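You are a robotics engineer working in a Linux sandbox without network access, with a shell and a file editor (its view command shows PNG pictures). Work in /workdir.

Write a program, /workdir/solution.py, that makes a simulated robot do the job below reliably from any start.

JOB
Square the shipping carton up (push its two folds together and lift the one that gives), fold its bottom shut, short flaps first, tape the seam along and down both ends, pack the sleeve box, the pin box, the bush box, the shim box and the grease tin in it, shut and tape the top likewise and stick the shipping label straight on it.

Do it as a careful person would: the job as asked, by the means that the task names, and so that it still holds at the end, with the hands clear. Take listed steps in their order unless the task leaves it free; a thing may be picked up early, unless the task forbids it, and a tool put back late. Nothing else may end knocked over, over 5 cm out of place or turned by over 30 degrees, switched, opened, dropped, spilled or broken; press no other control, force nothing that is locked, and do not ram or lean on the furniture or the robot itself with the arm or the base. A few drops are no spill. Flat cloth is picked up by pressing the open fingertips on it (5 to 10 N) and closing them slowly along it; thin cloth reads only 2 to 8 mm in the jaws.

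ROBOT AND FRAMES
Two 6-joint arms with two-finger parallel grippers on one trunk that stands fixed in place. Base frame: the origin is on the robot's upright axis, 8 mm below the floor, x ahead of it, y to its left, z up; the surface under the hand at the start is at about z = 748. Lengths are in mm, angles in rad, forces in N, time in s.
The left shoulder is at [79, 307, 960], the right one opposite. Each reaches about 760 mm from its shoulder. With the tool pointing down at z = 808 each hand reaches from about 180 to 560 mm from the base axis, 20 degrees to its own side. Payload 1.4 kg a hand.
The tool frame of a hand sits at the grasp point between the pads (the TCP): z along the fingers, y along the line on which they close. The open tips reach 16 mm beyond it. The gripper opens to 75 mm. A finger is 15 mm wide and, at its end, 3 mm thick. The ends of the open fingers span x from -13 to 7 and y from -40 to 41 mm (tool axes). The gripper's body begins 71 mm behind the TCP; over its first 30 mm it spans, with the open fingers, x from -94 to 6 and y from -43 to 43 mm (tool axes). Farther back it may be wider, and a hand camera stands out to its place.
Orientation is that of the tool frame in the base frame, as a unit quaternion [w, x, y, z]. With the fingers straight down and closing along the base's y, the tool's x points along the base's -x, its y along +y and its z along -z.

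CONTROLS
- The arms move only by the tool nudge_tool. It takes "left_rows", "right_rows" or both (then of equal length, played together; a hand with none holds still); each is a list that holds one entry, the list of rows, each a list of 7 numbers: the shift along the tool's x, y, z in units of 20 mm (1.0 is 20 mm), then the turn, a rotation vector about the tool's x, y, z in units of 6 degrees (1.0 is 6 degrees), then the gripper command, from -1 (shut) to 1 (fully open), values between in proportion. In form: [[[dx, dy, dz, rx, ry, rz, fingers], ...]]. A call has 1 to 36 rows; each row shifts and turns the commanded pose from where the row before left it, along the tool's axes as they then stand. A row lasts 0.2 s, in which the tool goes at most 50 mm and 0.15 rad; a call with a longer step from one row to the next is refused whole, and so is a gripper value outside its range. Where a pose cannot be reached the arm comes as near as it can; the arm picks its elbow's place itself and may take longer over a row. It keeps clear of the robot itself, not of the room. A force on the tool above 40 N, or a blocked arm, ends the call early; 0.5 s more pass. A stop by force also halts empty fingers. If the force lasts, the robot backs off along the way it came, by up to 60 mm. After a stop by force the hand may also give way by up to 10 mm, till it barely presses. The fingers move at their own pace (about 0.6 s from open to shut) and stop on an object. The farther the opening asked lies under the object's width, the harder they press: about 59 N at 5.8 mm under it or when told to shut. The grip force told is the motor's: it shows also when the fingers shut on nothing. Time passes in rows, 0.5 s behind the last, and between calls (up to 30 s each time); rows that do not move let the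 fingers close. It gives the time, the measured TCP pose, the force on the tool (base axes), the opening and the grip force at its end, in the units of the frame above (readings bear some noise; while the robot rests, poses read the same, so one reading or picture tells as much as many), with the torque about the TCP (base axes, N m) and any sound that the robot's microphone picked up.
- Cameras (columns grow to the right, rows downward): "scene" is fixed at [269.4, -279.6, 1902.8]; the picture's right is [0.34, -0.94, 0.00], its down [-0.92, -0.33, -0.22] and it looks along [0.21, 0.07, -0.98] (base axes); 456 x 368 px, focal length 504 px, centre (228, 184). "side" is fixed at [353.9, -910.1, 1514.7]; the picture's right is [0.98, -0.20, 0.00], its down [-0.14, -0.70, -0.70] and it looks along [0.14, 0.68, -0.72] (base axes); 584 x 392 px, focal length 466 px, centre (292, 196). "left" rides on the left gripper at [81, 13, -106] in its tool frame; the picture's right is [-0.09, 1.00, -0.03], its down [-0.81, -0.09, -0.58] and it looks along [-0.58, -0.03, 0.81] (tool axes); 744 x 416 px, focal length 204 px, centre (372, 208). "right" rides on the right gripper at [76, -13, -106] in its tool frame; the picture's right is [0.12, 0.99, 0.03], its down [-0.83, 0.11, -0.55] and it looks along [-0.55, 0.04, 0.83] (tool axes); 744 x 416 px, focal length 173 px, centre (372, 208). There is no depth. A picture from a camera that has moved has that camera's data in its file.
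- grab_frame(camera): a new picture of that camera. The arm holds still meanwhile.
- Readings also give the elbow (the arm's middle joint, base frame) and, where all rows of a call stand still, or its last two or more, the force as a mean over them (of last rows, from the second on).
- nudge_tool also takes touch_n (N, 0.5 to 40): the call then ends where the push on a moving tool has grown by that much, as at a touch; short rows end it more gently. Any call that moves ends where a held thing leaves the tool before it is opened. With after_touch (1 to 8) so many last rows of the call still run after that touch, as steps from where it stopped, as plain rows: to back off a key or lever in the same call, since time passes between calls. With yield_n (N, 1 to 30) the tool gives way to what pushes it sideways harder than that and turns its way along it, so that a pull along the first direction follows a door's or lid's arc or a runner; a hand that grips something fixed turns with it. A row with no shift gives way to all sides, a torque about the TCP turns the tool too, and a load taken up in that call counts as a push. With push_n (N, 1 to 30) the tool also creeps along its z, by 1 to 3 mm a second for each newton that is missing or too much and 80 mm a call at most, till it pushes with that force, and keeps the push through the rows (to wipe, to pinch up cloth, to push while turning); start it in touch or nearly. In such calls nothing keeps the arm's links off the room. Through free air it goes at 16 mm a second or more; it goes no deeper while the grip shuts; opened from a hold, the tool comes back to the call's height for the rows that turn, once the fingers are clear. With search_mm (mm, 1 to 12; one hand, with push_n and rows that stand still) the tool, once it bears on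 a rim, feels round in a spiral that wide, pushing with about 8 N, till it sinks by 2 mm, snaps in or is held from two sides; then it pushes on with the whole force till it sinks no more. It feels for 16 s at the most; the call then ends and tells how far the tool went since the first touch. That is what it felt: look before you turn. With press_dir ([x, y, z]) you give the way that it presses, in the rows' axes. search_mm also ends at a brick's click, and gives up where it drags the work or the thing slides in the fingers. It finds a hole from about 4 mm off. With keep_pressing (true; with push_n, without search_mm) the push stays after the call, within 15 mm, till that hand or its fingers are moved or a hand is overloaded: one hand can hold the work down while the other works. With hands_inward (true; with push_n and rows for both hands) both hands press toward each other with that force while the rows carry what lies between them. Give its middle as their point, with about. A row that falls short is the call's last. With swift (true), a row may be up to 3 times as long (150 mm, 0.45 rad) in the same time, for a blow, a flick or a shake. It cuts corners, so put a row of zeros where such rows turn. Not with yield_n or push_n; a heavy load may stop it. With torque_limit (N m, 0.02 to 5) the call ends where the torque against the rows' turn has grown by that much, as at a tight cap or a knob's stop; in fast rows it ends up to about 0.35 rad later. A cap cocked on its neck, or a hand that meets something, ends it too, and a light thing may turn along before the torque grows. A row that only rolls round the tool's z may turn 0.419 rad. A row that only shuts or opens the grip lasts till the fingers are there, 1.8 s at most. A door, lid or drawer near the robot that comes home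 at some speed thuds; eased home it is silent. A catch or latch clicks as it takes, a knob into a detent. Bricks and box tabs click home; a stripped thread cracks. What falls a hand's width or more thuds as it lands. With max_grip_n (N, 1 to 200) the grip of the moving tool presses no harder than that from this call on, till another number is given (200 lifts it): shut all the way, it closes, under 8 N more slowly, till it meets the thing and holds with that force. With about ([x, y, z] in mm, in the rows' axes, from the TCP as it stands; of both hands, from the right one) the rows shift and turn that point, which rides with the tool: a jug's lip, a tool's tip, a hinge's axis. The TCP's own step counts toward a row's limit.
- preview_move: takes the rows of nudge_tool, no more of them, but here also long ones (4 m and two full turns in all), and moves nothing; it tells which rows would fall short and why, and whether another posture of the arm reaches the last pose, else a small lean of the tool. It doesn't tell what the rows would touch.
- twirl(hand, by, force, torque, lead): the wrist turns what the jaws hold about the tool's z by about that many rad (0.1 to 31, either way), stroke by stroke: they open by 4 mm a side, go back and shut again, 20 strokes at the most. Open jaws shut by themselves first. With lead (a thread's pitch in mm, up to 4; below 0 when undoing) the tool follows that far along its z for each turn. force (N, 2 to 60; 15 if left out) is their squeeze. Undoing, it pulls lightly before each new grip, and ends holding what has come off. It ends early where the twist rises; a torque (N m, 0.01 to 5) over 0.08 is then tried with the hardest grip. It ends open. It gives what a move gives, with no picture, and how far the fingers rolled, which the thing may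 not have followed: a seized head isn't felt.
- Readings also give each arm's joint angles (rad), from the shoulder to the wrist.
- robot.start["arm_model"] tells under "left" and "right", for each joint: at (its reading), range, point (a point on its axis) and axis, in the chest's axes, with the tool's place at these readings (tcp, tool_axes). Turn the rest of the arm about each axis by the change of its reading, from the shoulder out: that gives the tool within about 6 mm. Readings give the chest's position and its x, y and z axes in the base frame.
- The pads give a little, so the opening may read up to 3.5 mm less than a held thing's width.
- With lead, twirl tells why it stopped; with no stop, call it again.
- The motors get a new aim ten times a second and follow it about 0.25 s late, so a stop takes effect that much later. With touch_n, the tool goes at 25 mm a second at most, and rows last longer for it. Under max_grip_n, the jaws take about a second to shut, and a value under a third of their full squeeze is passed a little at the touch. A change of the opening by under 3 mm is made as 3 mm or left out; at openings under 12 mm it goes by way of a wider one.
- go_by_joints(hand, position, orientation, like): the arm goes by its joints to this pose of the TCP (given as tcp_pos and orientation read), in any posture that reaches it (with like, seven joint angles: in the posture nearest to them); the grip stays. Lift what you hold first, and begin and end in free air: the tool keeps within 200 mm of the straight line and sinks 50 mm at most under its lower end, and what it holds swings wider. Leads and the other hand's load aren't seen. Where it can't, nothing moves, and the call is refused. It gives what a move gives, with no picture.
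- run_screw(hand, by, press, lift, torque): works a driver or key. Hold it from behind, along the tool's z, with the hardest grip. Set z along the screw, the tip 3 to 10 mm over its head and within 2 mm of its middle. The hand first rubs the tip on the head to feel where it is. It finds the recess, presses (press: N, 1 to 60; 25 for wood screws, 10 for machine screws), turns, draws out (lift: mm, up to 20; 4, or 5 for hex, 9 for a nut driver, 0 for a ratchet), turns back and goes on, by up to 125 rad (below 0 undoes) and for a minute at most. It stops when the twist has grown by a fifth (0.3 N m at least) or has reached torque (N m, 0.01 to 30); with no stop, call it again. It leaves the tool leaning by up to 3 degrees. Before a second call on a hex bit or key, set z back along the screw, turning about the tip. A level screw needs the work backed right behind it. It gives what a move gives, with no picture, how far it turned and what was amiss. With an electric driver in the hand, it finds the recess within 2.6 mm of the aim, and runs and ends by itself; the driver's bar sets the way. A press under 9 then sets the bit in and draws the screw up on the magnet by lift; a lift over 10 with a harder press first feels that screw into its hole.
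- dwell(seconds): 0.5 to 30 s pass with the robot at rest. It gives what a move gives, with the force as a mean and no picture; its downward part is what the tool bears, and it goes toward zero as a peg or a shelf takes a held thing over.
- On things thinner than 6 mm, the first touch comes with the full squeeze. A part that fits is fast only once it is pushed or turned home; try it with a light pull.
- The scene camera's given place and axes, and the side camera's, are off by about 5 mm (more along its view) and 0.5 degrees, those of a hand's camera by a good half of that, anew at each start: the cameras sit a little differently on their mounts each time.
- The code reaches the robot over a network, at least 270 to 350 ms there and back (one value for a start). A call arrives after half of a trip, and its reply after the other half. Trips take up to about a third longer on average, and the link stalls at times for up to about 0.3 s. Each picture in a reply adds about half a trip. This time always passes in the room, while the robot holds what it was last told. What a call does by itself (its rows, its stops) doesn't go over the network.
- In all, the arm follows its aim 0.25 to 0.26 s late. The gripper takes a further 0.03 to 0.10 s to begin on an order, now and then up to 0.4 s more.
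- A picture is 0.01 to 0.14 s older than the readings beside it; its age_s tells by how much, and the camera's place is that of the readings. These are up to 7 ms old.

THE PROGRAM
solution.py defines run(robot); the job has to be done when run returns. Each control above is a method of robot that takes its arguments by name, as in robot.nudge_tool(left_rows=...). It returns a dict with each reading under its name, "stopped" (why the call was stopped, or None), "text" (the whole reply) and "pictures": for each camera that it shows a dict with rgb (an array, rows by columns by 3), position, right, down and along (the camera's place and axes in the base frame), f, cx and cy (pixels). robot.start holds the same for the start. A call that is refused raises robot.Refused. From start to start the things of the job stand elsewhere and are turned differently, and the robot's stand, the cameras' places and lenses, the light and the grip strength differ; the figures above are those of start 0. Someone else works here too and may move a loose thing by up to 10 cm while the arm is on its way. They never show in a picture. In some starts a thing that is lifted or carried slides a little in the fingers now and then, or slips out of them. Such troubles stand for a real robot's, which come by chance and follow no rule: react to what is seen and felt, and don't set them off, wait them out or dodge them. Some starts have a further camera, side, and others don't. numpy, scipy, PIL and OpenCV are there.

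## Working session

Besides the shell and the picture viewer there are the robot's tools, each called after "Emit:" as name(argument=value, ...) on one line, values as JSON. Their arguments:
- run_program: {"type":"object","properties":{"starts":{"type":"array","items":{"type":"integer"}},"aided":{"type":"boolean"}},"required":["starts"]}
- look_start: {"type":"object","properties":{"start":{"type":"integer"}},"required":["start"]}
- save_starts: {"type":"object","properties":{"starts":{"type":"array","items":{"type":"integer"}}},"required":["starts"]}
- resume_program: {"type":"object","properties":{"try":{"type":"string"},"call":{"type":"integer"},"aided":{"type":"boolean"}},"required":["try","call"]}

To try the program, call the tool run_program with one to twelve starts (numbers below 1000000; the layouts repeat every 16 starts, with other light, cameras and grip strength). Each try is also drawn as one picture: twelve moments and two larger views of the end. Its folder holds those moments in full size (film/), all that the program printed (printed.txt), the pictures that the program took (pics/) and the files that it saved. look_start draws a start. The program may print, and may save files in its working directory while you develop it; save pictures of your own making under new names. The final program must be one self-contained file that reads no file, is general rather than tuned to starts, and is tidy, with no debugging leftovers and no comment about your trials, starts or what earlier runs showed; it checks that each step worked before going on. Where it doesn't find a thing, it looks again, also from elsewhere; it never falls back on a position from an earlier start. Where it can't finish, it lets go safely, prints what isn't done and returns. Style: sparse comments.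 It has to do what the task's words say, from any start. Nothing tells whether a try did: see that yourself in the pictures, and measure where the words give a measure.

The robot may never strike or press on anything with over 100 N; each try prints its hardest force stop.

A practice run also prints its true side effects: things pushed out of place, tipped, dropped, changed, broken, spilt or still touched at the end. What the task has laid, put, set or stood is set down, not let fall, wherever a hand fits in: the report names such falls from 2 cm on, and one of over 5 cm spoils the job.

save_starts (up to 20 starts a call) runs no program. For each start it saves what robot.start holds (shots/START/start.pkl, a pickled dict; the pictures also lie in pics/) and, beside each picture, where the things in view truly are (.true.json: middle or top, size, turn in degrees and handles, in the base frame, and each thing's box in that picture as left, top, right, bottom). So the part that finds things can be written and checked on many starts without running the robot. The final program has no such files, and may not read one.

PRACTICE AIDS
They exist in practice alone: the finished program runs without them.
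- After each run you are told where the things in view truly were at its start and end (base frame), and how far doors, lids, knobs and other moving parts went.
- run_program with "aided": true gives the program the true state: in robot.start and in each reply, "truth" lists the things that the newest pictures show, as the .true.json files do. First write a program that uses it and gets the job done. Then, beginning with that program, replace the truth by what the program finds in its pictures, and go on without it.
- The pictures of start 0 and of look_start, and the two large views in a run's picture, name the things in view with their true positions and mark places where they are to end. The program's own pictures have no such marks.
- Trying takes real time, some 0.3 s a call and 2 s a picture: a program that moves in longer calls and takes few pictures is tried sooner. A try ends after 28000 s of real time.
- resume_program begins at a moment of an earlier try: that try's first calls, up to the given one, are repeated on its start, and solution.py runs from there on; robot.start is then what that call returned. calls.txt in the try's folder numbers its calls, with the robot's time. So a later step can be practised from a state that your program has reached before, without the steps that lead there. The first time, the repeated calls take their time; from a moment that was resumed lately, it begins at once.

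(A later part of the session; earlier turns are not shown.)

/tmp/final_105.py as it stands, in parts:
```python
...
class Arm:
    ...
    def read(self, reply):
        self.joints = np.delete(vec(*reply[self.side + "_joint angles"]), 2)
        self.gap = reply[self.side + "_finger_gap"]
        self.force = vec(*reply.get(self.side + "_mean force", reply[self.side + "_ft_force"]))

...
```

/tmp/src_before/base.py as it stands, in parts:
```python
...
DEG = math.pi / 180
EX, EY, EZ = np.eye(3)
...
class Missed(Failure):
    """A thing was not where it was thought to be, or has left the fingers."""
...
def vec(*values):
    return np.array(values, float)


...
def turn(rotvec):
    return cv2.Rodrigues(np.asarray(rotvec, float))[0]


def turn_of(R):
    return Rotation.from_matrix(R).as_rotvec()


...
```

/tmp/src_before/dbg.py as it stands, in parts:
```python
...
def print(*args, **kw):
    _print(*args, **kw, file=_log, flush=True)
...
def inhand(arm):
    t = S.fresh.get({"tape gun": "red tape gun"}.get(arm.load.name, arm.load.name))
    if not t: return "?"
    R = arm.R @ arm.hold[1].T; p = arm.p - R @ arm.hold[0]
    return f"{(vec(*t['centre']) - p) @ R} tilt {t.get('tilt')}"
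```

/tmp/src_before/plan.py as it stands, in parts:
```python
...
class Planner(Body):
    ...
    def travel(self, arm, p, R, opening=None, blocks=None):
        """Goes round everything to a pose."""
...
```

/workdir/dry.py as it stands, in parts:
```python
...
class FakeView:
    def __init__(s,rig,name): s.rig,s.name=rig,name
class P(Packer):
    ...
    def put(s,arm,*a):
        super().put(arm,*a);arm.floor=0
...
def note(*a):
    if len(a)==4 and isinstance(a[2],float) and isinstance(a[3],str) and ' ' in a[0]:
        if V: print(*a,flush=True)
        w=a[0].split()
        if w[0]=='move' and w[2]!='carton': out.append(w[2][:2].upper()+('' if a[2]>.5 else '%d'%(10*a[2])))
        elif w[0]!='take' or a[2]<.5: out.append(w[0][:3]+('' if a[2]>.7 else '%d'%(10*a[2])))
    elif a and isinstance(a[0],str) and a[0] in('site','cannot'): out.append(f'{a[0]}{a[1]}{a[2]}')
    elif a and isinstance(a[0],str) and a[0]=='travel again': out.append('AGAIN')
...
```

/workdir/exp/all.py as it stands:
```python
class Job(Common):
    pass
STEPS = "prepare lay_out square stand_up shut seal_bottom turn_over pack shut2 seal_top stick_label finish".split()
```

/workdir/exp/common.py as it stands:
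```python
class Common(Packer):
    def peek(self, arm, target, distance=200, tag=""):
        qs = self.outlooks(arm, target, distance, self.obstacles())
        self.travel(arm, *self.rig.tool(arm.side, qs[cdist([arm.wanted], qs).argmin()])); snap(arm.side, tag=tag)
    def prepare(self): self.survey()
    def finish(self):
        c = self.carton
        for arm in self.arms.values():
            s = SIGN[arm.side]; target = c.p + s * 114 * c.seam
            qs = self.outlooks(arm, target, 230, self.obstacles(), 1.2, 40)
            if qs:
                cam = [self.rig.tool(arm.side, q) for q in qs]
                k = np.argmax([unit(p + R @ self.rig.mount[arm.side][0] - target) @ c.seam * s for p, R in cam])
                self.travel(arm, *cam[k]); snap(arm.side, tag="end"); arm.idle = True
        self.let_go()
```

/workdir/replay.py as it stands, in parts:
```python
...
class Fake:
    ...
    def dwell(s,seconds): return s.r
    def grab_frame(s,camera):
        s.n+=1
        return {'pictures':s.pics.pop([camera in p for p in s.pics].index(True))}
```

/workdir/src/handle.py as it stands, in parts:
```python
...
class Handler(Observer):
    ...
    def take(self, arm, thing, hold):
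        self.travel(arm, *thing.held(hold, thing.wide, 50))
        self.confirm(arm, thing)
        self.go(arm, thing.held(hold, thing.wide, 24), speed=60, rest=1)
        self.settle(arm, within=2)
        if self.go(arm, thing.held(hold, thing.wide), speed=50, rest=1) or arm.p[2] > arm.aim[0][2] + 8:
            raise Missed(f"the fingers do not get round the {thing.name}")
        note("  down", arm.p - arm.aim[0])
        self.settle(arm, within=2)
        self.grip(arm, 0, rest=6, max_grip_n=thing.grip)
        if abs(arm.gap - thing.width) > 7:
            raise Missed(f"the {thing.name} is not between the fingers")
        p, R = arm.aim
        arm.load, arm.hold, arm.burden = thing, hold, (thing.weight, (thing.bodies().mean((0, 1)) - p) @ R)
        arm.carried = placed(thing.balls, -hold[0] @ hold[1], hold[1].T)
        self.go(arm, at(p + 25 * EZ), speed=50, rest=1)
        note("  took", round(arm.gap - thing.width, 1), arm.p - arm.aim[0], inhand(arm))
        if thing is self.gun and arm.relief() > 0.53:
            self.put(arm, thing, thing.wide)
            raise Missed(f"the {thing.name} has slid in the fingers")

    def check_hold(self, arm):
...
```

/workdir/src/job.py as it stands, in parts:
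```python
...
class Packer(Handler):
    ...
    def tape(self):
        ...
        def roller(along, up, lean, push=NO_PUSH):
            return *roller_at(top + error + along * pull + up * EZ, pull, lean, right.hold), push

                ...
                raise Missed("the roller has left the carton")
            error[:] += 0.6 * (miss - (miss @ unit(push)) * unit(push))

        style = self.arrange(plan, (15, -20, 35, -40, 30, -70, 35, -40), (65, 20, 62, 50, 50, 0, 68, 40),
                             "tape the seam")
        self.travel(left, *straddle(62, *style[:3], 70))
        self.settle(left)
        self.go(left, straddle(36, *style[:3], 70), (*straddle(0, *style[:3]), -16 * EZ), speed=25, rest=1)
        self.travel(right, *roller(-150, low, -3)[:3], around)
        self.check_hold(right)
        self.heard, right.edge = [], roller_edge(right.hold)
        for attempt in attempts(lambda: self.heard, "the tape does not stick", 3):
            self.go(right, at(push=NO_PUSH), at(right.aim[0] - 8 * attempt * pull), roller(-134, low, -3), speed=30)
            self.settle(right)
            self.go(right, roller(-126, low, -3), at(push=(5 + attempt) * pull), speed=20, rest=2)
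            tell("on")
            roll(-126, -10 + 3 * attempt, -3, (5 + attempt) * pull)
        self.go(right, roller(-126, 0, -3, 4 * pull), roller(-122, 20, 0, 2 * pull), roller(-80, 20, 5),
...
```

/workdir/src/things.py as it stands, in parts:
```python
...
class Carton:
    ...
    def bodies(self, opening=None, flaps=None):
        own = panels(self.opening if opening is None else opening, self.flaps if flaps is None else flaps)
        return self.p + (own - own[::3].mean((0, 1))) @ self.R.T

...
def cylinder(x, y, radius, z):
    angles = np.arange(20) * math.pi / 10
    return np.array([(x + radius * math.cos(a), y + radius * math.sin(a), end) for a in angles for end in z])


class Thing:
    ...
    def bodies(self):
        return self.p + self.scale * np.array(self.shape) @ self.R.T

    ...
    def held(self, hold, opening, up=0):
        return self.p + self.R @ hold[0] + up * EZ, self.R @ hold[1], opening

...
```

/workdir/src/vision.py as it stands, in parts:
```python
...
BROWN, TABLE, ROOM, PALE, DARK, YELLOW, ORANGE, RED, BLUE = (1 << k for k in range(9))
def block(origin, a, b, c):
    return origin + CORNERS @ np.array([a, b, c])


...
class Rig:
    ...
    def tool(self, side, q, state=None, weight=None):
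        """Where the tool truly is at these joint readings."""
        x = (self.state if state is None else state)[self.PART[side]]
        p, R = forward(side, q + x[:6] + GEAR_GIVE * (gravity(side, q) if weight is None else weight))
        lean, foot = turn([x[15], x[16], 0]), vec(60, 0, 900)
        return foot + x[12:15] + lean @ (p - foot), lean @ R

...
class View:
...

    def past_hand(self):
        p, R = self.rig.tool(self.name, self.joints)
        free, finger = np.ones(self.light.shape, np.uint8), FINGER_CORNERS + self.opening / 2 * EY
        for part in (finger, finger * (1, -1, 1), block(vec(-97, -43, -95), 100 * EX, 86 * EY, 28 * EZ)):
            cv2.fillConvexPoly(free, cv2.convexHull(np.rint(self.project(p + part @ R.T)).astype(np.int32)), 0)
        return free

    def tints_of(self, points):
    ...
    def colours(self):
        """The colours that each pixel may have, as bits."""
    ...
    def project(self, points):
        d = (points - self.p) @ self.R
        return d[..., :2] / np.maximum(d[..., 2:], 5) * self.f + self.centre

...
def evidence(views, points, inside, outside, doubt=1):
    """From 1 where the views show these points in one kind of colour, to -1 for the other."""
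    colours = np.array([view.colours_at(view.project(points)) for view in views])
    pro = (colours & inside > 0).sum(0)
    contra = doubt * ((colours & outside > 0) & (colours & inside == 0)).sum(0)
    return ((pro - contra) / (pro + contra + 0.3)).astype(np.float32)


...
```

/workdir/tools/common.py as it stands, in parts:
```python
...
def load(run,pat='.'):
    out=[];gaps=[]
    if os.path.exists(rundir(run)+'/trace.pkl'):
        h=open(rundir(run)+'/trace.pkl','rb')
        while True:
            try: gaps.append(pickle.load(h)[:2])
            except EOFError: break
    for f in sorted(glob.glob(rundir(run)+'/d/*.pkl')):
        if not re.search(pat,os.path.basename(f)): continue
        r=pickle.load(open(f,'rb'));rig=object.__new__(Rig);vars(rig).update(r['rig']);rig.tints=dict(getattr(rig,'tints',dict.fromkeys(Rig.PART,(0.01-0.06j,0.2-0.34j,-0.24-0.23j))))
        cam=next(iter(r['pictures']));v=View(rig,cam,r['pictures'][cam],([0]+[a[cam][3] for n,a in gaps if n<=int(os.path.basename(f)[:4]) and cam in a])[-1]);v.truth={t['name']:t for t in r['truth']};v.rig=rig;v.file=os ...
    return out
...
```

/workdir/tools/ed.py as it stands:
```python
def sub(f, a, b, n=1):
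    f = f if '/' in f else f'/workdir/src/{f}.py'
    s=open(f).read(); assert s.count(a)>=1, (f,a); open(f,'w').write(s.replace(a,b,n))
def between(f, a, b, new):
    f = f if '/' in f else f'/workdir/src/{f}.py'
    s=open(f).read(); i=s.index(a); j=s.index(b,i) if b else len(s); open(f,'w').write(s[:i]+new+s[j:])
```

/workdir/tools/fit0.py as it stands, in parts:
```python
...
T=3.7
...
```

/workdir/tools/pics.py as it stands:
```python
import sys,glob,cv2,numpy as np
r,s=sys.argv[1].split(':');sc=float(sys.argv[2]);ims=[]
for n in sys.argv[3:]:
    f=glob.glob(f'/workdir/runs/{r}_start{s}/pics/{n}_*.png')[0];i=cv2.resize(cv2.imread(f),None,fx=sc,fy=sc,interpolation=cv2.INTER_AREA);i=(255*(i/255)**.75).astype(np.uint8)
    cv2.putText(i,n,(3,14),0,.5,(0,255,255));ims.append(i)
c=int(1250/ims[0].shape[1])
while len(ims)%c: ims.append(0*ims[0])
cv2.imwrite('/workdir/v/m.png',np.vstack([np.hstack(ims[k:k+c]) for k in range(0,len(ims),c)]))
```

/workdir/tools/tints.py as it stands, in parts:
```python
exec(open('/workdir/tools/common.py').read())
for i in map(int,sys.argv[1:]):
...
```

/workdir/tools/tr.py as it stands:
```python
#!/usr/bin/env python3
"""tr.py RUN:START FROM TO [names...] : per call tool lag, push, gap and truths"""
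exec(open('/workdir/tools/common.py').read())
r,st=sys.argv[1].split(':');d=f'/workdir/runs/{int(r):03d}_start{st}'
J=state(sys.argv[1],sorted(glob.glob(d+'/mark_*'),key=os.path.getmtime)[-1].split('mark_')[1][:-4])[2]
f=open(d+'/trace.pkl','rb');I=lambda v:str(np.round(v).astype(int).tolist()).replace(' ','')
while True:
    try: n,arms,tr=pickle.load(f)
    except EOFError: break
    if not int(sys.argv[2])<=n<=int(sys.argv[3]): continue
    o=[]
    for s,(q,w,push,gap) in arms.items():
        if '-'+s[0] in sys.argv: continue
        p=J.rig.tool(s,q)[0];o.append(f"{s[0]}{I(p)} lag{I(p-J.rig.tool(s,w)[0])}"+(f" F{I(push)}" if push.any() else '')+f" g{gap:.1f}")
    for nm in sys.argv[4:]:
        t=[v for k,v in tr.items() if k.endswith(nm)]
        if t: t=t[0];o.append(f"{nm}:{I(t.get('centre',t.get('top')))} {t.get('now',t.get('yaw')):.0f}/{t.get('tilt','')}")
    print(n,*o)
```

View /workdir/v/a.png

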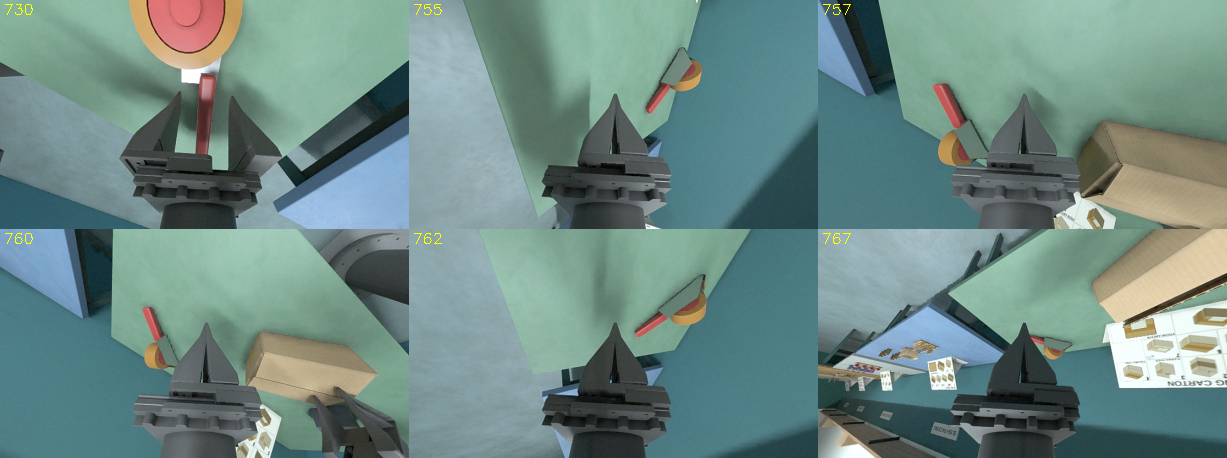

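View /workdir/v/m.png

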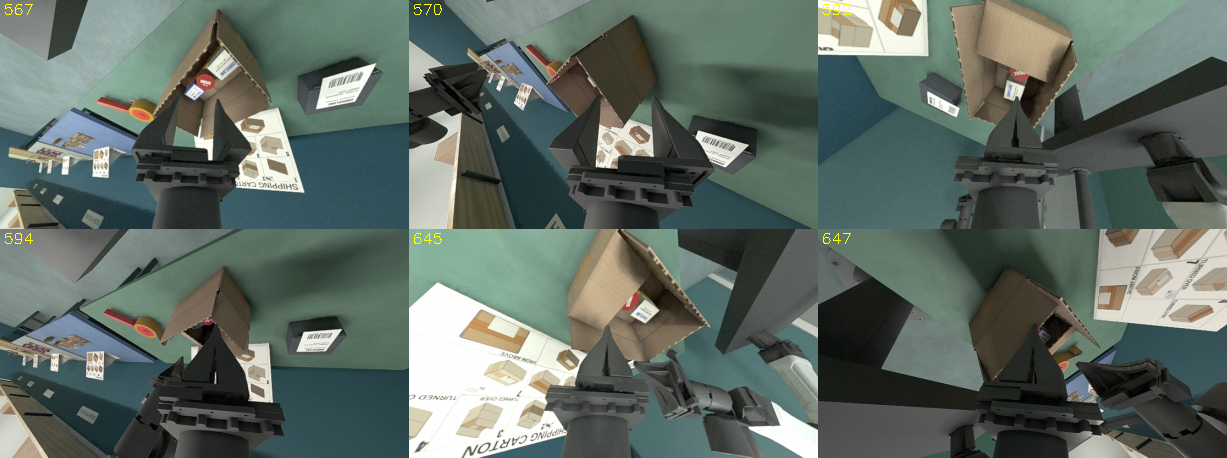

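```bash
cd /workdir && cp solution.py /tmp/final_105.py && cat > solution.py <<'E'
def run(robot):
    r = robot.grab_frame(camera="right")
    r = robot.dwell(seconds=0.5)
    print({k: r[k] for k in ("right_tcp_pos", "right_finger_gap", "right_grip_force")})
    print([{k: t[k] for k in t if k != "box"} for t in r["truth"] if "gun" in t["name"]])
E
cat > /tmp/t7.py <<'E'
exec(open('/workdir/tools/common.py').read())
res=[]
for d in sorted(glob.glob('/workdir/runs/10[0-4]*')+glob.glob('/workdir/runs/09[1-9]*')+glob.glob('/workdir/runs/089*')):
    if not os.path.exists(d+'/trace.pkl'): continue
    h=open(d+'/trace.pkl','rb');cur=[]
    while True:
        try: n,arms,tr=pickle.load(h)
        except EOFError: break
        if 'right' not in arms: continue
        gap=arms['right'][3]
        if 19<gap<25: cur.append(gap)
        else:
            if len(cur)>3: res.append((round(max(abs(np.array(cur)-cur[0])),1),os.path.basename(d).replace('_start',':'),n,cur[0],min(cur),max(cur)))
            cur=[]
import collections;print(len(res),sorted(collections.Counter(float(r[0]) for r in res).items()));print(*[tuple(map(str,r)) for r in sorted(res)[-9:]],sep='\n')
E
python3 /tmp/t7.py | tr -d "'"
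```

```text
157 [(0.0, 137), (0.1, 7), (0.2, 3), (0.3, 7), (0.4, 1), (0.5, 1), (1.9, 1)]
(0.3, 089:37, 723, 22.0, 21.7, 22.0)
(0.3, 092:42, 328, 21.7, 21.7, 22.0)
(0.3, 092:42, 784, 22.0, 21.7, 22.0)
(0.3, 099:75, 269, 22.1, 21.8, 22.1)
(0.3, 101:86, 709, 22.0, 21.7, 22.0)
(0.3, 102:109, 277, 22.0, 21.7, 22.0)
(0.4, 089:35, 265, 21.8, 21.4, 21.8)
(0.5, 102:97, 249, 21.8, 21.3, 21.8)
(1.9, 092:44, 723, 21.7, 21.3, 23.6)
```

Emit:
resume_program(try="105_start213", call=691, aided=true)

```text
start 213: the program ran to its end; ended at 1639 s after 2 calls; force stops 0; side effects: order carton back top is still touched; order carton front top is still touched; order gun is still touched; picture: runs/106_start213/film.png
truly, at the start (base frame, mm): shipping carton middle [347.0, -76.0, 751.0], turned -85.0 degrees; sleeve box middle [289.0, 115.0, 764.0], turned -4.0 degrees; shipping carton inside top [305.0, -80.0, 828.0], turned -85.0 degrees; pin box middle [309.0, 198.0, 764.0], turned 24.0 degrees; bush box middle [371.0, 390.0, 766.0], turned 45.0 degrees; shim box middle [406.0, 299.0, 762.0], turned -170.0 degrees; grease tin middle [262.0, 263.0, 764.0], turned -141.0 degrees; shipping label middle [432.0, 133.0, 824.0], turned -79.0 degrees; shipping carton left bottom flap middle [262.0, -48.0, 757.0], turned to 0.0 degrees (shut 90.0, open 0.0); shipping carton front bottom flap middle [261.0, -84.0, 751.0], turned to 0.0 degrees (shut 90.0, open 0.0); shipping carton left wall middle [344.0, -41.0, 757.0], turned to 2.0 degrees (shut 90.0, open 0.0); shipping carton left top flap middle [426.0, -34.0, 757.0], turned to 0.0 degrees (shut 90.0, open 0.0); shipping carton front top flap middle [433.0, -69.0, 751.0], turned to 0.0 degrees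 (shut 90.0, open 0.0); shipping carton back bottom flap middle [274.0, -233.0, 760.0], turned to 0.0 degrees (shut 90.0, open 0.0); shipping carton back wall middle [360.0, -226.0, 760.0], turned to 178.0 degrees (shut 90.0, open 0.0); label feeder middle [457.0, 138.0, 787.0], turned -79.0 degrees
truly, at the end (base frame, mm): shipping carton middle [504.0, -168.0, 799.0], turned -51.0 degrees; sleeve box middle [413.0, -181.0, 771.0], turned 129.0 degrees; shipping carton inside top [445.0, -217.0, 757.0], turned -51.0 degrees; pin box middle [472.0, -258.0, 771.0], turned -50.0 degrees; bush box middle [401.0, -168.0, 802.0], turned 129.0 degrees; shim box middle [479.0, -269.0, 798.0], turned 131.0 degrees; grease tin middle [441.0, -220.0, 800.0], turned 9.0 degrees; shipping label middle [435.0, 165.0, 824.0], turned -90.0 degrees; shipping carton left top flap middle [397.0, -160.0, 843.0], turned to 90.0 degrees (shut 90.0, open 0.0); shipping carton left wall middle [374.0, -130.0, 799.0], turned to 90.4 degrees (shut 90.0, open 0.0); red tape gun middle [482.0, -565.0, 804.0], turned 39.0 degrees; shipping carton back top flap middle [414.0, -240.0, 847.0], turned to 90.0 degrees (shut 90.0, open 0.0); shipping carton front top flap middle [475.0, -193.0, 847.0], turned to 90.3 degrees (shut 90.0, open 0.0); shipping carton left bottom flap middle [397.0, -160.0, 755.0], turned to 89.7 degrees (shut 90.0, open 0.0); shipping carton back wall middle [384.0, -264.0, 799.0], turned to 89.6 degrees (shut 90.0, open 0.0); shipping carton back bottom flap middle [414.0, -240.0, 751.0], turned to 90.0 degrees (shut 90.0, open 0.0)
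truly, parts that move: shipping carton left bottom flap turns from 90 (shut) to 0 (open) degrees: 0 at the start, -0.7 to 150.8 on the way, 89.7 at the end; shipping carton front bottom flap turns from 90 (shut) to 0 (open) degrees: 0 at the start, -0.2 to 90.4 on the way, 90 at the end; shipping carton left wall turns from 90 (shut) to 0 (open) degrees: 2 at the start, 2 to 92.4 on the way, 90.4 at the end; shipping carton left top flap turns from 90 (shut) to 0 (open) degrees: 0 at the start, 0 to 108.2 on the way, 90 at the end; shipping carton front top flap turns from 90 (shut) to 0 (open) degrees: 0 at the start, -0.1 to 90.3 on the way, 90.3 at the end; shipping carton back bottom flap turns from 90 (shut) to 0 (open) degrees: 0 at the start, -1 to 90.4 on the way, 90 at the end; shipping carton back wall turns from 90 (shut) to 0 (open) degrees: 178 at the start, 45 to 178 on the way, 89.6 at the end; shipping carton right bottom flap turns from 90 (shut) to 0 (open) degrees: -0 at the start, -1.6 to 151.1 on the way, 89.7 at the end
{'right_tcp_pos': [455.7, -613.8, 802.4], 'right_finger_gap': 21.8, 'right_grip_force': 60.1}
[{'name': 'red tape gun', 'centre': [482.0, -565.0, 804.0], 'size': [307.0, 125.0, 58.0], 'yaw': 39.0, 'tilt': 0, 'foot_top_z': [774.0, 834.0], 'handles': [[421.0, -638.0, 805.0]]}]
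```

```bash
cd /workdir && cp /tmp/final_105.py solution.py; sed -n '/    def route/,$p' src/plan.py; python3 tools/tr.py 89:35 254 265 "tape gun" -l | cut -c1-120; grep -n "def view\|def check_hold\|def confirm\|def seat\|seat =\|view =" dry.py tools/db.py tools/fuzz.py
```

```text
    def route(self, arm, goal, clearance, seed):
        """Postures that lead to the goal with ample clearance, or with less where there is no such way."""
        start, side, ample = arm.wanted, arm.side, 32
        ends = [(forward(side, q)[0], clearance(q) - 1.5) for q in (start, goal)]
        tightest = min(0.05, margin(start), margin(goal)) - 0.02

        def free(a, b):
            count = 2 + int(np.abs((b - a) * (500, 500, 400, 250, 180, 120)).max() / 14)
            for t in sorted(np.arange(1, count + 1) / count, key=lambda t: (t * 2.618) % 1):
                q = a + t * (b - a)
                p = forward(side, q)[0]
                needed = min(ample, *(room + 0.2 * np.linalg.norm(p - end) for end, room in ends))
                if margin(q) < tightest or q[1:4].sum() < 0.5 or clearance(q) < needed:
                    return False
            return True

        if free(start, goal):
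            return [goal]
        chance = np.random.default_rng(seed)
        trees = [[(start, None)], [(goal, None)]]
        for attempt in range(3000):
            ample = max(15, 32 - attempt / 20)
            own, far = trees[attempt % 2], trees[1 - attempt % 2]
            node = own[0 if attempt < 8 else chance.integers(len(own))]
            p, R = forward(side, node[0])
            wild = min(1, attempt // 2 / 12)
            lift = EZ * chance.uniform(1 - wild, 1) - R[:, 2] * chance.uniform(0, wild)
            q = inverse(side, p + 90 * (lift + chance.normal(0, 0.4 * wild, 3)), R)
            if attempt > 100 and chance.random() < 0.5:
                q = node[0] + chance.normal((0, -0.15, 0, -0.1, 0, 0), 0.2)
            q = q + chance.uniform(0, wild) * (far[0][0] - q) * (chance.random(6) < 0.3)
            q = np.clip(q, LIMITS[:, 0] + (0.08, 0.08, 0.55, 0.08, 0.08, 0.08), LIMITS[:, 1] - 0.08)
            if not free(node[0], q):
                continue
            own.append((q, node))
            for target in sorted(far, key=lambda n: np.abs(n[0] - q).sum())[:2]:
                if free(q, target[0]):
                    halves = []
                    for link in (own[-1], target):
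                        halves.append([])
                        while link:
                            halves[-1].append(link[0])
                            link = link[1]
                    path = halves[attempt % 2][::-1] + halves[1 - attempt % 2]
                    for k in range(len(path) - 2, 0, -1):
                        if free(path[k - 1], path[k + 1]):
                            del path[k]
                    return path[1:]
        return None

    def travel(self, arm, p, R, opening=None, blocks=None):
        """Goes round everything to a pose."""
        goal, partner = self.rig.posture(arm.side, p, R), self.partner(arm)
        if margin(goal) < -0.1:
            raise Failure(f"the {arm.side} arm does not reach {p.round()}")
        arm.idle = False
        for attempt in range(3):
            gap = ball_distance(np.vstack(self.balls(arm, goal)), np.vstack(self.balls(partner, partner.wanted)))
            if partner.idle and (attempt or gap < 50):
                self.withdraw(partner)
            clearance = self.judge(arm, self.obstacles() if blocks is None else blocks, opening)
            path = clearance(goal) > -6 and self.route(arm, goal, clearance, attempt)
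            if path and not self.swing(**{arm.side: [(*self.rig.tool(arm.side, q), opening) for q in path]}):
                return
            note("travel again", arm.side, bool(path), round(clearance(arm.wanted)), round(clearance(goal)))
        raise Failure(f"the {arm.side} arm finds no free way to {p.round()}")

    def withdraw(self, *arms):
        for arm in arms:
            s = SIGN[arm.side]
            home = vec(270, -430 * s, 1000)
            if np.linalg.norm(arm.aim[0] - home) > 20:
                self.travel(arm, home, turn(-0.45 * s * EZ) @ turn(2.9 * EY))
254 r[407,-705,770] lag[0,0,-1] g21.8 tape gun:[482,-672,774] 3/0
255 r[410,-705,798] lag[4,-1,2] g21.8 tape gun:[484,-674,799] 3/1
256 r[420,-637,812] lag[0,-4,1] g21.8 tape gun:[433,-670,815] -125/1
258 r[418,-645,805] lag[-1,-13,24] g21.4 tape gun:[437,-673,774] -126/0
259 r[418,-645,803] lag[-2,-13,22] g21.4 tape gun:[437,-673,774] -126/0
260 r[419,-644,802] lag[-1,-12,21] g21.4 tape gun:[437,-673,774] -125/0
261 r[418,-644,801] lag[-2,-12,20] g21.4 tape gun:[437,-673,774] -125/0
262 r[418,-644,801] lag[-2,-12,20] g21.4 tape gun:[437,-673,774] -125/0
263 r[417,-645,800] lag[-2,-12,31] g21.4 tape gun:[437,-673,774] -125/0
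264 r[417,-645,798] lag[-3,-12,29] g21.4 tape gun:[437,-673,774] -125/0
265 r[411,-630,764] lag[-8,2,-5] g51.5 tape gun:[437,-673,774] -125/0
dry.py:17:    def view(s,c): return FakeView(s.rig,c)
tools/fuzz.py:27:def confirm(s,arm,thing,old=P.confirm):
```

```bash
cd /workdir && cat > /tmp/t6.py <<'E'
exec(open('/workdir/tools/common.py').read())
W,H=[],[]
def bare(v,p,R):
    G=R@WORK[1].T;o=p-G@WORK[0]
    return [100*(evidence([v],o+cylinder(35,7,r,(54,))@G.T,Gun.colour|BROWN,ROOM)<0).mean() for r in (42,47,52)]
for d in sorted(glob.glob('/workdir/runs/10[0-4]*')+glob.glob('/workdir/runs/09[89]*')):
    a=os.path.basename(d).replace('_start',':')
    if not os.path.exists(d+'/trace.pkl'): continue
    h=open(d+'/trace.pkl','rb');ns=[]
    while True:
        try: n,arms,tr=pickle.load(h)
        except EOFError: break
        if 'right' in arms and (20<arms['right'][3]<23 or 59<arms['right'][3]<61): ns.append(n+1)
    for v in load(a,'^('+'|'.join('%04d'%n for n in ns)+')_right') if ns else []:
        p,R=v.rig.tool('right',v.joints);t=v.truth.get('red tape gun')
        if not t: continue
        G=turn(t['yaw']*DEG*EZ)
        if v.opening>58:
            o=vec(*(p-G@HANDLE)[:2],v.rig.table)
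            if abs(p[2]-v.rig.table-74)>12 or np.linalg.norm((o-t['centre'])[:2])>30 or np.linalg.norm(turn_of(WORK[1].T@G.T@R))>.15: continue
            H.append([bare(v,p-d*EZ,R) for d in (12,25,50)])
        elif 20<v.opening<23 and t.get('tilt',0)>45: W.append(bare(v,p,R))
print('held',len(W),np.percentile(W,(50,90,100),axis=0).T)
H=np.array(H);print(len(H))
for k,s in enumerate((38,25,0)): print('slid',s,np.percentile(H[:,k],(0,10,50,100),axis=0).T.tolist())
E
OMP_NUM_THREADS=1 python3 /tmp/t6.py
```

```text
held 60 [[ 0.   0.   0. ]
 [ 0.   0.  20. ]
 [ 2.5 15.  30. ]]
60
slid 38 [[5.0, 10.0, 15.0, 30.0], [15.0, 20.0, 30.0, 60.0], [20.0, 30.0, 45.0, 60.0]]
slid 25 [[0.0, 0.0, 2.5, 30.0], [5.0, 10.0, 20.0, 35.0], [15.0, 25.0, 40.0, 60.0]]
slid 0 [[0.0, 0.0, 0.0, 30.0], [0.0, 0.0, 0.0, 35.0], [0.0, 0.0, 15.0, 45.0]]
```

```bash
cd /workdir && cat > /tmp/t6.py <<'E'
exec(open('/workdir/tools/common.py').read())
W,H=[],[]
def bare(ref,v): 
    m=ref.colours&Gun.colour>0
    return 100*(v.colours[m]&ROOM>0).mean(),m.sum()/1000
for d in sorted(glob.glob('/workdir/runs/10[0-4]*')+glob.glob('/workdir/runs/09[89]*')):
    a=os.path.basename(d).replace('_start',':')
    if not os.path.exists(d+'/trace.pkl'): continue
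    h=open(d+'/trace.pkl','rb');ns=[]
    while True:
        try: n,arms,tr=pickle.load(h)
        except EOFError: break
        if 'right' in arms and (20<arms['right'][3]<23 or 59<arms['right'][3]<61): ns.append(n+1)
    V=load(a,'^('+'|'.join('%04d'%n for n in ns)+')_right') if ns else []
    for x,y,z in zip(V,V[1:],V[2:]):
        if x.opening>58 and y.opening<23 and z.opening<23 and y.truth.get('red tape gun',{}).get('tilt',0)>45:
            W.append(bare(z,y));H.append(bare(z,x))
print('held',len(W),np.percentile(W,(0,50,90,100),axis=0).T.tolist());print('slid 50',np.percentile(H,(0,10,50,100),axis=0)[:,0])
E
OMP_NUM_THREADS=1 python3 /tmp/t6.py
```

```text
held 59 [[0.0, 0.0, 2.7259198904938144, 12.776875797286328], [21.347, 30.967, 34.456, 38.139]]
slid 50 [ 8.2 18.8 27.3 39.3]
```

```bash
cd /workdir && cat > /tmp/e.py <<'E'
exec(open('/workdir/tools/ed.py').read())
sub('vision','''    def past_hand(self):
        p, R = self.rig.tool(self.name, self.joints)
        free, finger = np.ones(self.light.shape, np.uint8), FINGER_CORNERS + self.opening / 2 * EY
        for part in (finger, finger * (1, -1, 1), block(vec(-97, -43, -95), 100 * EX, 86 * EY, 28 * EZ)):
            cv2.fillConvexPoly(free, cv2.convexHull(np.rint(self.project(p + part @ R.T)).astype(np.int32)), 0)
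        return free
''','''    def mask(self, bodies):
        filled = np.zeros(self.light.shape, np.uint8)
        for body in bodies:
            cv2.fillConvexPoly(filled, cv2.convexHull(np.rint(self.project(body)).astype(np.int32)), 1)
        return filled > 0

    def past_hand(self):
        (p, R), finger = self.rig.tool(self.name, self.joints), FINGER_CORNERS + self.opening / 2 * EY
        parts = finger, finger * (1, -1, 1), block(vec(-97, -43, -95), 100 * EX, 86 * EY, 28 * EZ)
        return ~self.mask(p + part @ R.T for part in parts)
''')
sub('handle','''        p, R = arm.aim
        arm.load, arm.hold''','''        if thing is self.gun:
            self.silhouette = self.shape_of(thing, arm)
        p, R = arm.aim
        arm.load, arm.hold''')
sub('handle','''            self.put(arm, thing, thing.wide)
            raise Missed(f"the {thing.name} has slid in the fingers")
''','''            self.give_up_hold(arm, thing)

    def shape_of(self, thing, arm):
        view = self.view(arm.side)
        return view.mask(thing.bodies()) & (view.colours & thing.colour > 0)

    def raise_gun(self, arm):
        """Lifts the gun clear of the table, and sees that it still fills the picture as it did when gripped."""
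        self.go(arm, self.gun.held(arm.hold, 0, 80), rest=1)
        bare = self.view(arm.side).colours[self.silhouette] & ROOM > 0
        note("  raised", bare.size, round(bare.mean(), 3), arm.p - arm.aim[0], inhand(arm))
        if bare.sum() > 0.07 * bare.size:
            self.give_up_hold(arm, self.gun)

    def give_up_hold(self, arm, thing):
        self.put(arm, thing, thing.wide)
        raise Missed(f"the {thing.name} has slid in the fingers")
''')
sub('job','''        self.travel(right, *roller(-150, low, -3)[:3], around)
''','''        self.raise_gun(right)
        self.travel(right, *roller(-150, low, -3)[:3], around)
''')
E
python3 /tmp/e.py; sed -n 8,32p dry.py | cut -c1-200
```

```text
snap=lambda *a,**k:0;evidence=lambda *a:np.ones(1)
Thing.seek=Carton.seek=lambda *a:.6
class FakeView:
    def __init__(s,rig,name): s.rig,s.name=rig,name
class P(Packer):
    def prepare(s): pass
    def finish(s): s.let_go()
    def pin_down(s,*a): return super().pin_down(*a[:2],False)
    heard=property(lambda s:11*['rip']+['snap'],lambda s,v:0)
    def view(s,c): return FakeView(s.rig,c)
    def take(s,arm,thing,hold):
        arm.floor=thing.width;super().take(arm,thing,hold)
    def put(s,arm,*a):
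        super().put(arm,*a);arm.floor=0
exec(open('/workdir/tools/stubs.py').read())
def read(s,reply,old=Arm.read):
    old(s,reply);s.gap=max(s.gap,getattr(s,'floor',0))
Arm.read=read
def check(arm,*a,step=Arm.step):
    o=step(arm,*a);m=margin(arm.wanted)
    if m<0 and step_name not in flagged: flagged.add(step_name);out.append(f'REACH:{step_name}:{arm.side[0]}:'+traceback.extract_stack()[-5].name+np.array2string(arm.wanted,precision=2))
    return o
Arm.step=check
def note(*a):
    if len(a)==4 and isinstance(a[2],float) and isinstance(a[3],str) and ' ' in a[0]:
```

```bash
cd /workdir && python3 - <<'E'
s=open('dry.py').read()
s=s.replace("    def __init__(s,rig,name): s.rig,s.name=rig,name\n","    def __init__(s,rig,name): s.rig,s.name=rig,name\n    colours=np.full((2,2),RED)\n    def mask(s,b): return s.colours>0\n")
open('dry.py','w').write(s)
E
export OMP_NUM_THREADS=1; (timeout 400 ./dry.py 5 | tail -1 > /tmp/a.txt &); timeout 400 ./dry.py 2 | tail -1; sleep 20; cat /tmp/a.txt; ./build.py exp/all.py
```

```text
2 PI3 squ squ sta fol4 fol mov tap TA mov mov sta pac2 pac2 PI pac6 GR pac4 BU pac4 SH fol fol hol3 mov6 tap TA sti 396c 1075s cpu54
```

Emit:
run_program(starts=[210,213], aided=true)

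```text
start 210: the program ran to its end; ended at 1628 s after 702 calls; force stops 0; side effects: none; picture: runs/107_start210/film.png
truly, at the start (base frame, mm): shipping carton middle [452.0, -118.0, 738.0], turned -111.0 degrees; sleeve box middle [364.0, 115.0, 750.0], turned -141.0 degrees; shipping carton inside top [413.0, -103.0, 815.0], turned -111.0 degrees; pin box middle [502.0, 46.0, 750.0], turned 117.0 degrees; bush box middle [391.0, 256.0, 752.0], turned -5.0 degrees; shim box middle [544.0, 218.0, 749.0], turned 162.0 degrees; grease tin middle [460.0, 213.0, 752.0], turned -175.0 degrees; shipping label middle [599.0, 92.0, 811.0], turned -94.0 degrees; shipping carton back bottom flap middle [317.0, -226.0, 747.0], turned to 0.0 degrees (shut 90.0, open 0.0); shipping carton front bottom flap middle [372.0, -87.0, 738.0], turned to 0.0 degrees (shut 90.0, open 0.0); shipping carton left bottom flap middle [388.0, -55.0, 744.0], turned to 0.0 degrees (shut 90.0, open 0.0); shipping carton right bottom flap middle [308.0, -260.0, 740.0], turned to -0.0 degrees (shut 90.0, open 0.0); shipping carton back wall middle [397.0, -258.0, 747.0], turned to 178.0 degrees (shut 90.0, open 0.0); shipping carton left wall middle [465.0, -85.0, 744.0], turned to 2.0 degrees (shut 90.0, open 0.0); shipping carton right wall middle [384.0, -291.0, 740.0], turned to 2.0 degrees (shut 90.0, open 0.0); shipping carton back top flap middle [478.0, -289.0, 747.0], turned to 0.0 degrees (shut 90.0, open 0.0)
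truly, at the end (base frame, mm): shipping carton middle [514.0, -166.0, 786.0], turned -51.0 degrees; sleeve box middle [423.0, -178.0, 757.0], turned -51.0 degrees; shipping carton inside top [454.0, -215.0, 744.0], turned -51.0 degrees; pin box middle [483.0, -252.0, 757.0], turned 130.0 degrees; bush box middle [417.0, -171.0, 786.0], turned -51.0 degrees; shim box middle [493.0, -266.0, 783.0], turned -50.0 degrees; grease tin middle [454.0, -216.0, 786.0], turned 155.0 degrees; shipping label middle [482.0, -193.0, 836.0], turned -140.0 degrees; shipping carton back top flap middle [424.0, -239.0, 834.0], turned to 90.1 degrees (shut 90.0, open 0.0); shipping carton back wall middle [394.0, -263.0, 786.0], turned to 89.9 degrees (shut 90.0, open 0.0); red tape gun middle [444.0, -551.0, 765.0], turned 52.0 degrees; shipping carton right top flap middle [501.0, -272.0, 830.0], turned to 90.0 degrees (shut 90.0, open 0.0); shipping carton left top flap middle [407.0, -158.0, 830.0], turned to 90.0 degrees (shut 90.0, open 0.0); shipping carton right wall middle [525.0, -301.0, 786.0], turned to 90.1 degrees (shut 90.0, open 0.0); shipping carton back bottom flap middle [424.0, -239.0, 738.0], turned to 90.0 degrees (shut 90.0, open 0.0); shipping carton front top flap middle [484.0, -190.0, 834.0], turned to 90.3 degrees (shut 90.0, open 0.0)
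truly, parts that move: shipping carton back bottom flap turns from 90 (shut) to 0 (open) degrees: 0 at the start, -1.6 to 90.4 on the way, 90 at the end; shipping carton front bottom flap turns from 90 (shut) to 0 (open) degrees: 0 at the start, 0 to 90.4 on the way, 90 at the end; shipping carton left bottom flap turns from 90 (shut) to 0 (open) degrees: 0 at the start, 0 to 151.8 on the way, 89.7 at the end; shipping carton right bottom flap turns from 90 (shut) to 0 (open) degrees: -0 at the start, -0 to 152.2 on the way, 89.7 at the end; shipping carton back wall turns from 90 (shut) to 0 (open) degrees: 178 at the start, 45 to 178 on the way, 89.9 at the end; shipping carton left wall turns from 90 (shut) to 0 (open) degrees: 2 at the start, 2 to 92.4 on the way, 90.1 at the end; shipping carton right wall turns from 90 (shut) to 0 (open) degrees: 2 at the start, 2 to 135 on the way, 90.1 at the end; shipping carton back top flap turns from 90 (shut) to 0 (open) degrees: 0 at the start, 0 to 90.3 on the way, 90.1 at the end

start 213: the program ran to its end; ended at 1765 s after 744 calls; force stops 0; side effects: none; picture: runs/107_start213/film.png
truly, at the start (base frame, mm): shipping carton middle [347.0, -76.0, 751.0], turned -85.0 degrees; sleeve box middle [289.0, 115.0, 764.0], turned -4.0 degrees; shipping carton inside top [305.0, -80.0, 828.0], turned -85.0 degrees; pin box middle [309.0, 198.0, 764.0], turned 24.0 degrees; bush box middle [371.0, 390.0, 766.0], turned 45.0 degrees; shim box middle [406.0, 299.0, 762.0], turned -170.0 degrees; grease tin middle [262.0, 263.0, 764.0], turned -141.0 degrees; shipping label middle [432.0, 133.0, 824.0], turned -79.0 degrees; shipping carton left bottom flap middle [262.0, -48.0, 757.0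], turned to 0.0 degrees (shut 90.0, open 0.0); shipping carton front bottom flap middle [261.0, -84.0, 751.0], turned to 0.0 degrees (shut 90.0, open 0.0); shipping carton left wall middle [344.0, -41.0, 757.0], turned to 2.0 degrees (shut 90.0, open 0.0); shipping carton left top flap middle [426.0, -34.0, 757.0], turned to 0.0 degrees (shut 90.0, open 0.0); shipping carton front top flap middle [433.0, -69.0, 751.0], turned to 0.0 degrees (shut 90.0, open 0.0); shipping carton back bottom flap middle [274.0, -233.0, 760.0], turned to 0.0 degrees (shut 90.0, open 0.0); shipping carton back wall middle [360.0, -226.0, 760.0], turned to 178.0 degrees (shut 90.0, open 0.0); label feeder middle [457.0, 138.0, 787.0], turned -79.0 degrees
truly, at the end (base frame, mm): shipping carton middle [506.0, -164.0, 799.0], turned -51.0 degrees; sleeve box middle [420.0, -178.0, 771.0], turned 129.0 degrees; shipping carton inside top [446.0, -212.0, 757.0], turned -51.0 degrees; pin box middle [480.0, -254.0, 771.0], turned -50.0 degrees; bush box middle [414.0, -171.0, 801.0], turned 129.0 degrees; shim box middle [492.0, -267.0, 798.0], turned 129.0 degrees; shipping label middle [473.0, -187.0, 849.0], turned -141.0 degrees; shipping carton back top flap middle [416.0, -237.0, 847.0], turned to 90.2 degrees (shut 90.0, open 0.0); shipping carton back wall middle [386.0, -261.0, 799.0], turned to 90.2 degrees (shut 90.0, open 0.0); shipping carton right top flap middle [492.0, -270.0, 843.0], turned to 90.0 degrees (shut 90.0, open 0.0); shipping carton left top flap middle [400.0, -155.0, 843.0], turned to 90.0 degrees (shut 90.0, open 0.0); shipping carton right wall middle [516.0, -300.0, 799.0], turned to 89.8 degrees (shut 90.0, open 0.0); shipping carton back bottom flap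 middle [416.0, -237.0, 751.0], turned to 90.0 degrees (shut 90.0, open 0.0); shipping carton front top flap middle [476.0, -188.0, 847.0], turned to 90.3 degrees (shut 90.0, open 0.0); red tape gun middle [533.0, -471.0, 778.0], turned -31.0 degrees; shipping carton right bottom flap middle [492.0, -270.0, 755.0], turned to 89.7 degrees (shut 90.0, open 0.0)
truly, parts that move: shipping carton left bottom flap turns from 90 (shut) to 0 (open) degrees: 0 at the start, 0 to 151.7 on the way, 89.7 at the end; shipping carton front bottom flap turns from 90 (shut) to 0 (open) degrees: 0 at the start, 0 to 90.4 on the way, 90 at the end; shipping carton left wall turns from 90 (shut) to 0 (open) degrees: 2 at the start, 2 to 92.4 on the way, 89.8 at the end; shipping carton left top flap turns from 90 (shut) to 0 (open) degrees: 0 at the start, -1.1 to 107.3 on the way, 90 at the end; shipping carton front top flap turns from 90 (shut) to 0 (open) degrees: 0 at the start, -0.1 to 90.3 on the way, 90.3 at the end; shipping carton back bottom flap turns from 90 (shut) to 0 (open) degrees: 0 at the start, -1.2 to 90.4 on the way, 90 at the end; shipping carton back wall turns from 90 (shut) to 0 (open) degrees: 178 at the start, 45 to 178 on the way, 90.2 at the end; shipping carton right bottom flap turns from 90 (shut) to 0 (open) degrees: -0 at the start, -1.8 to 152.5 on the way, 89.7 at the end
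```

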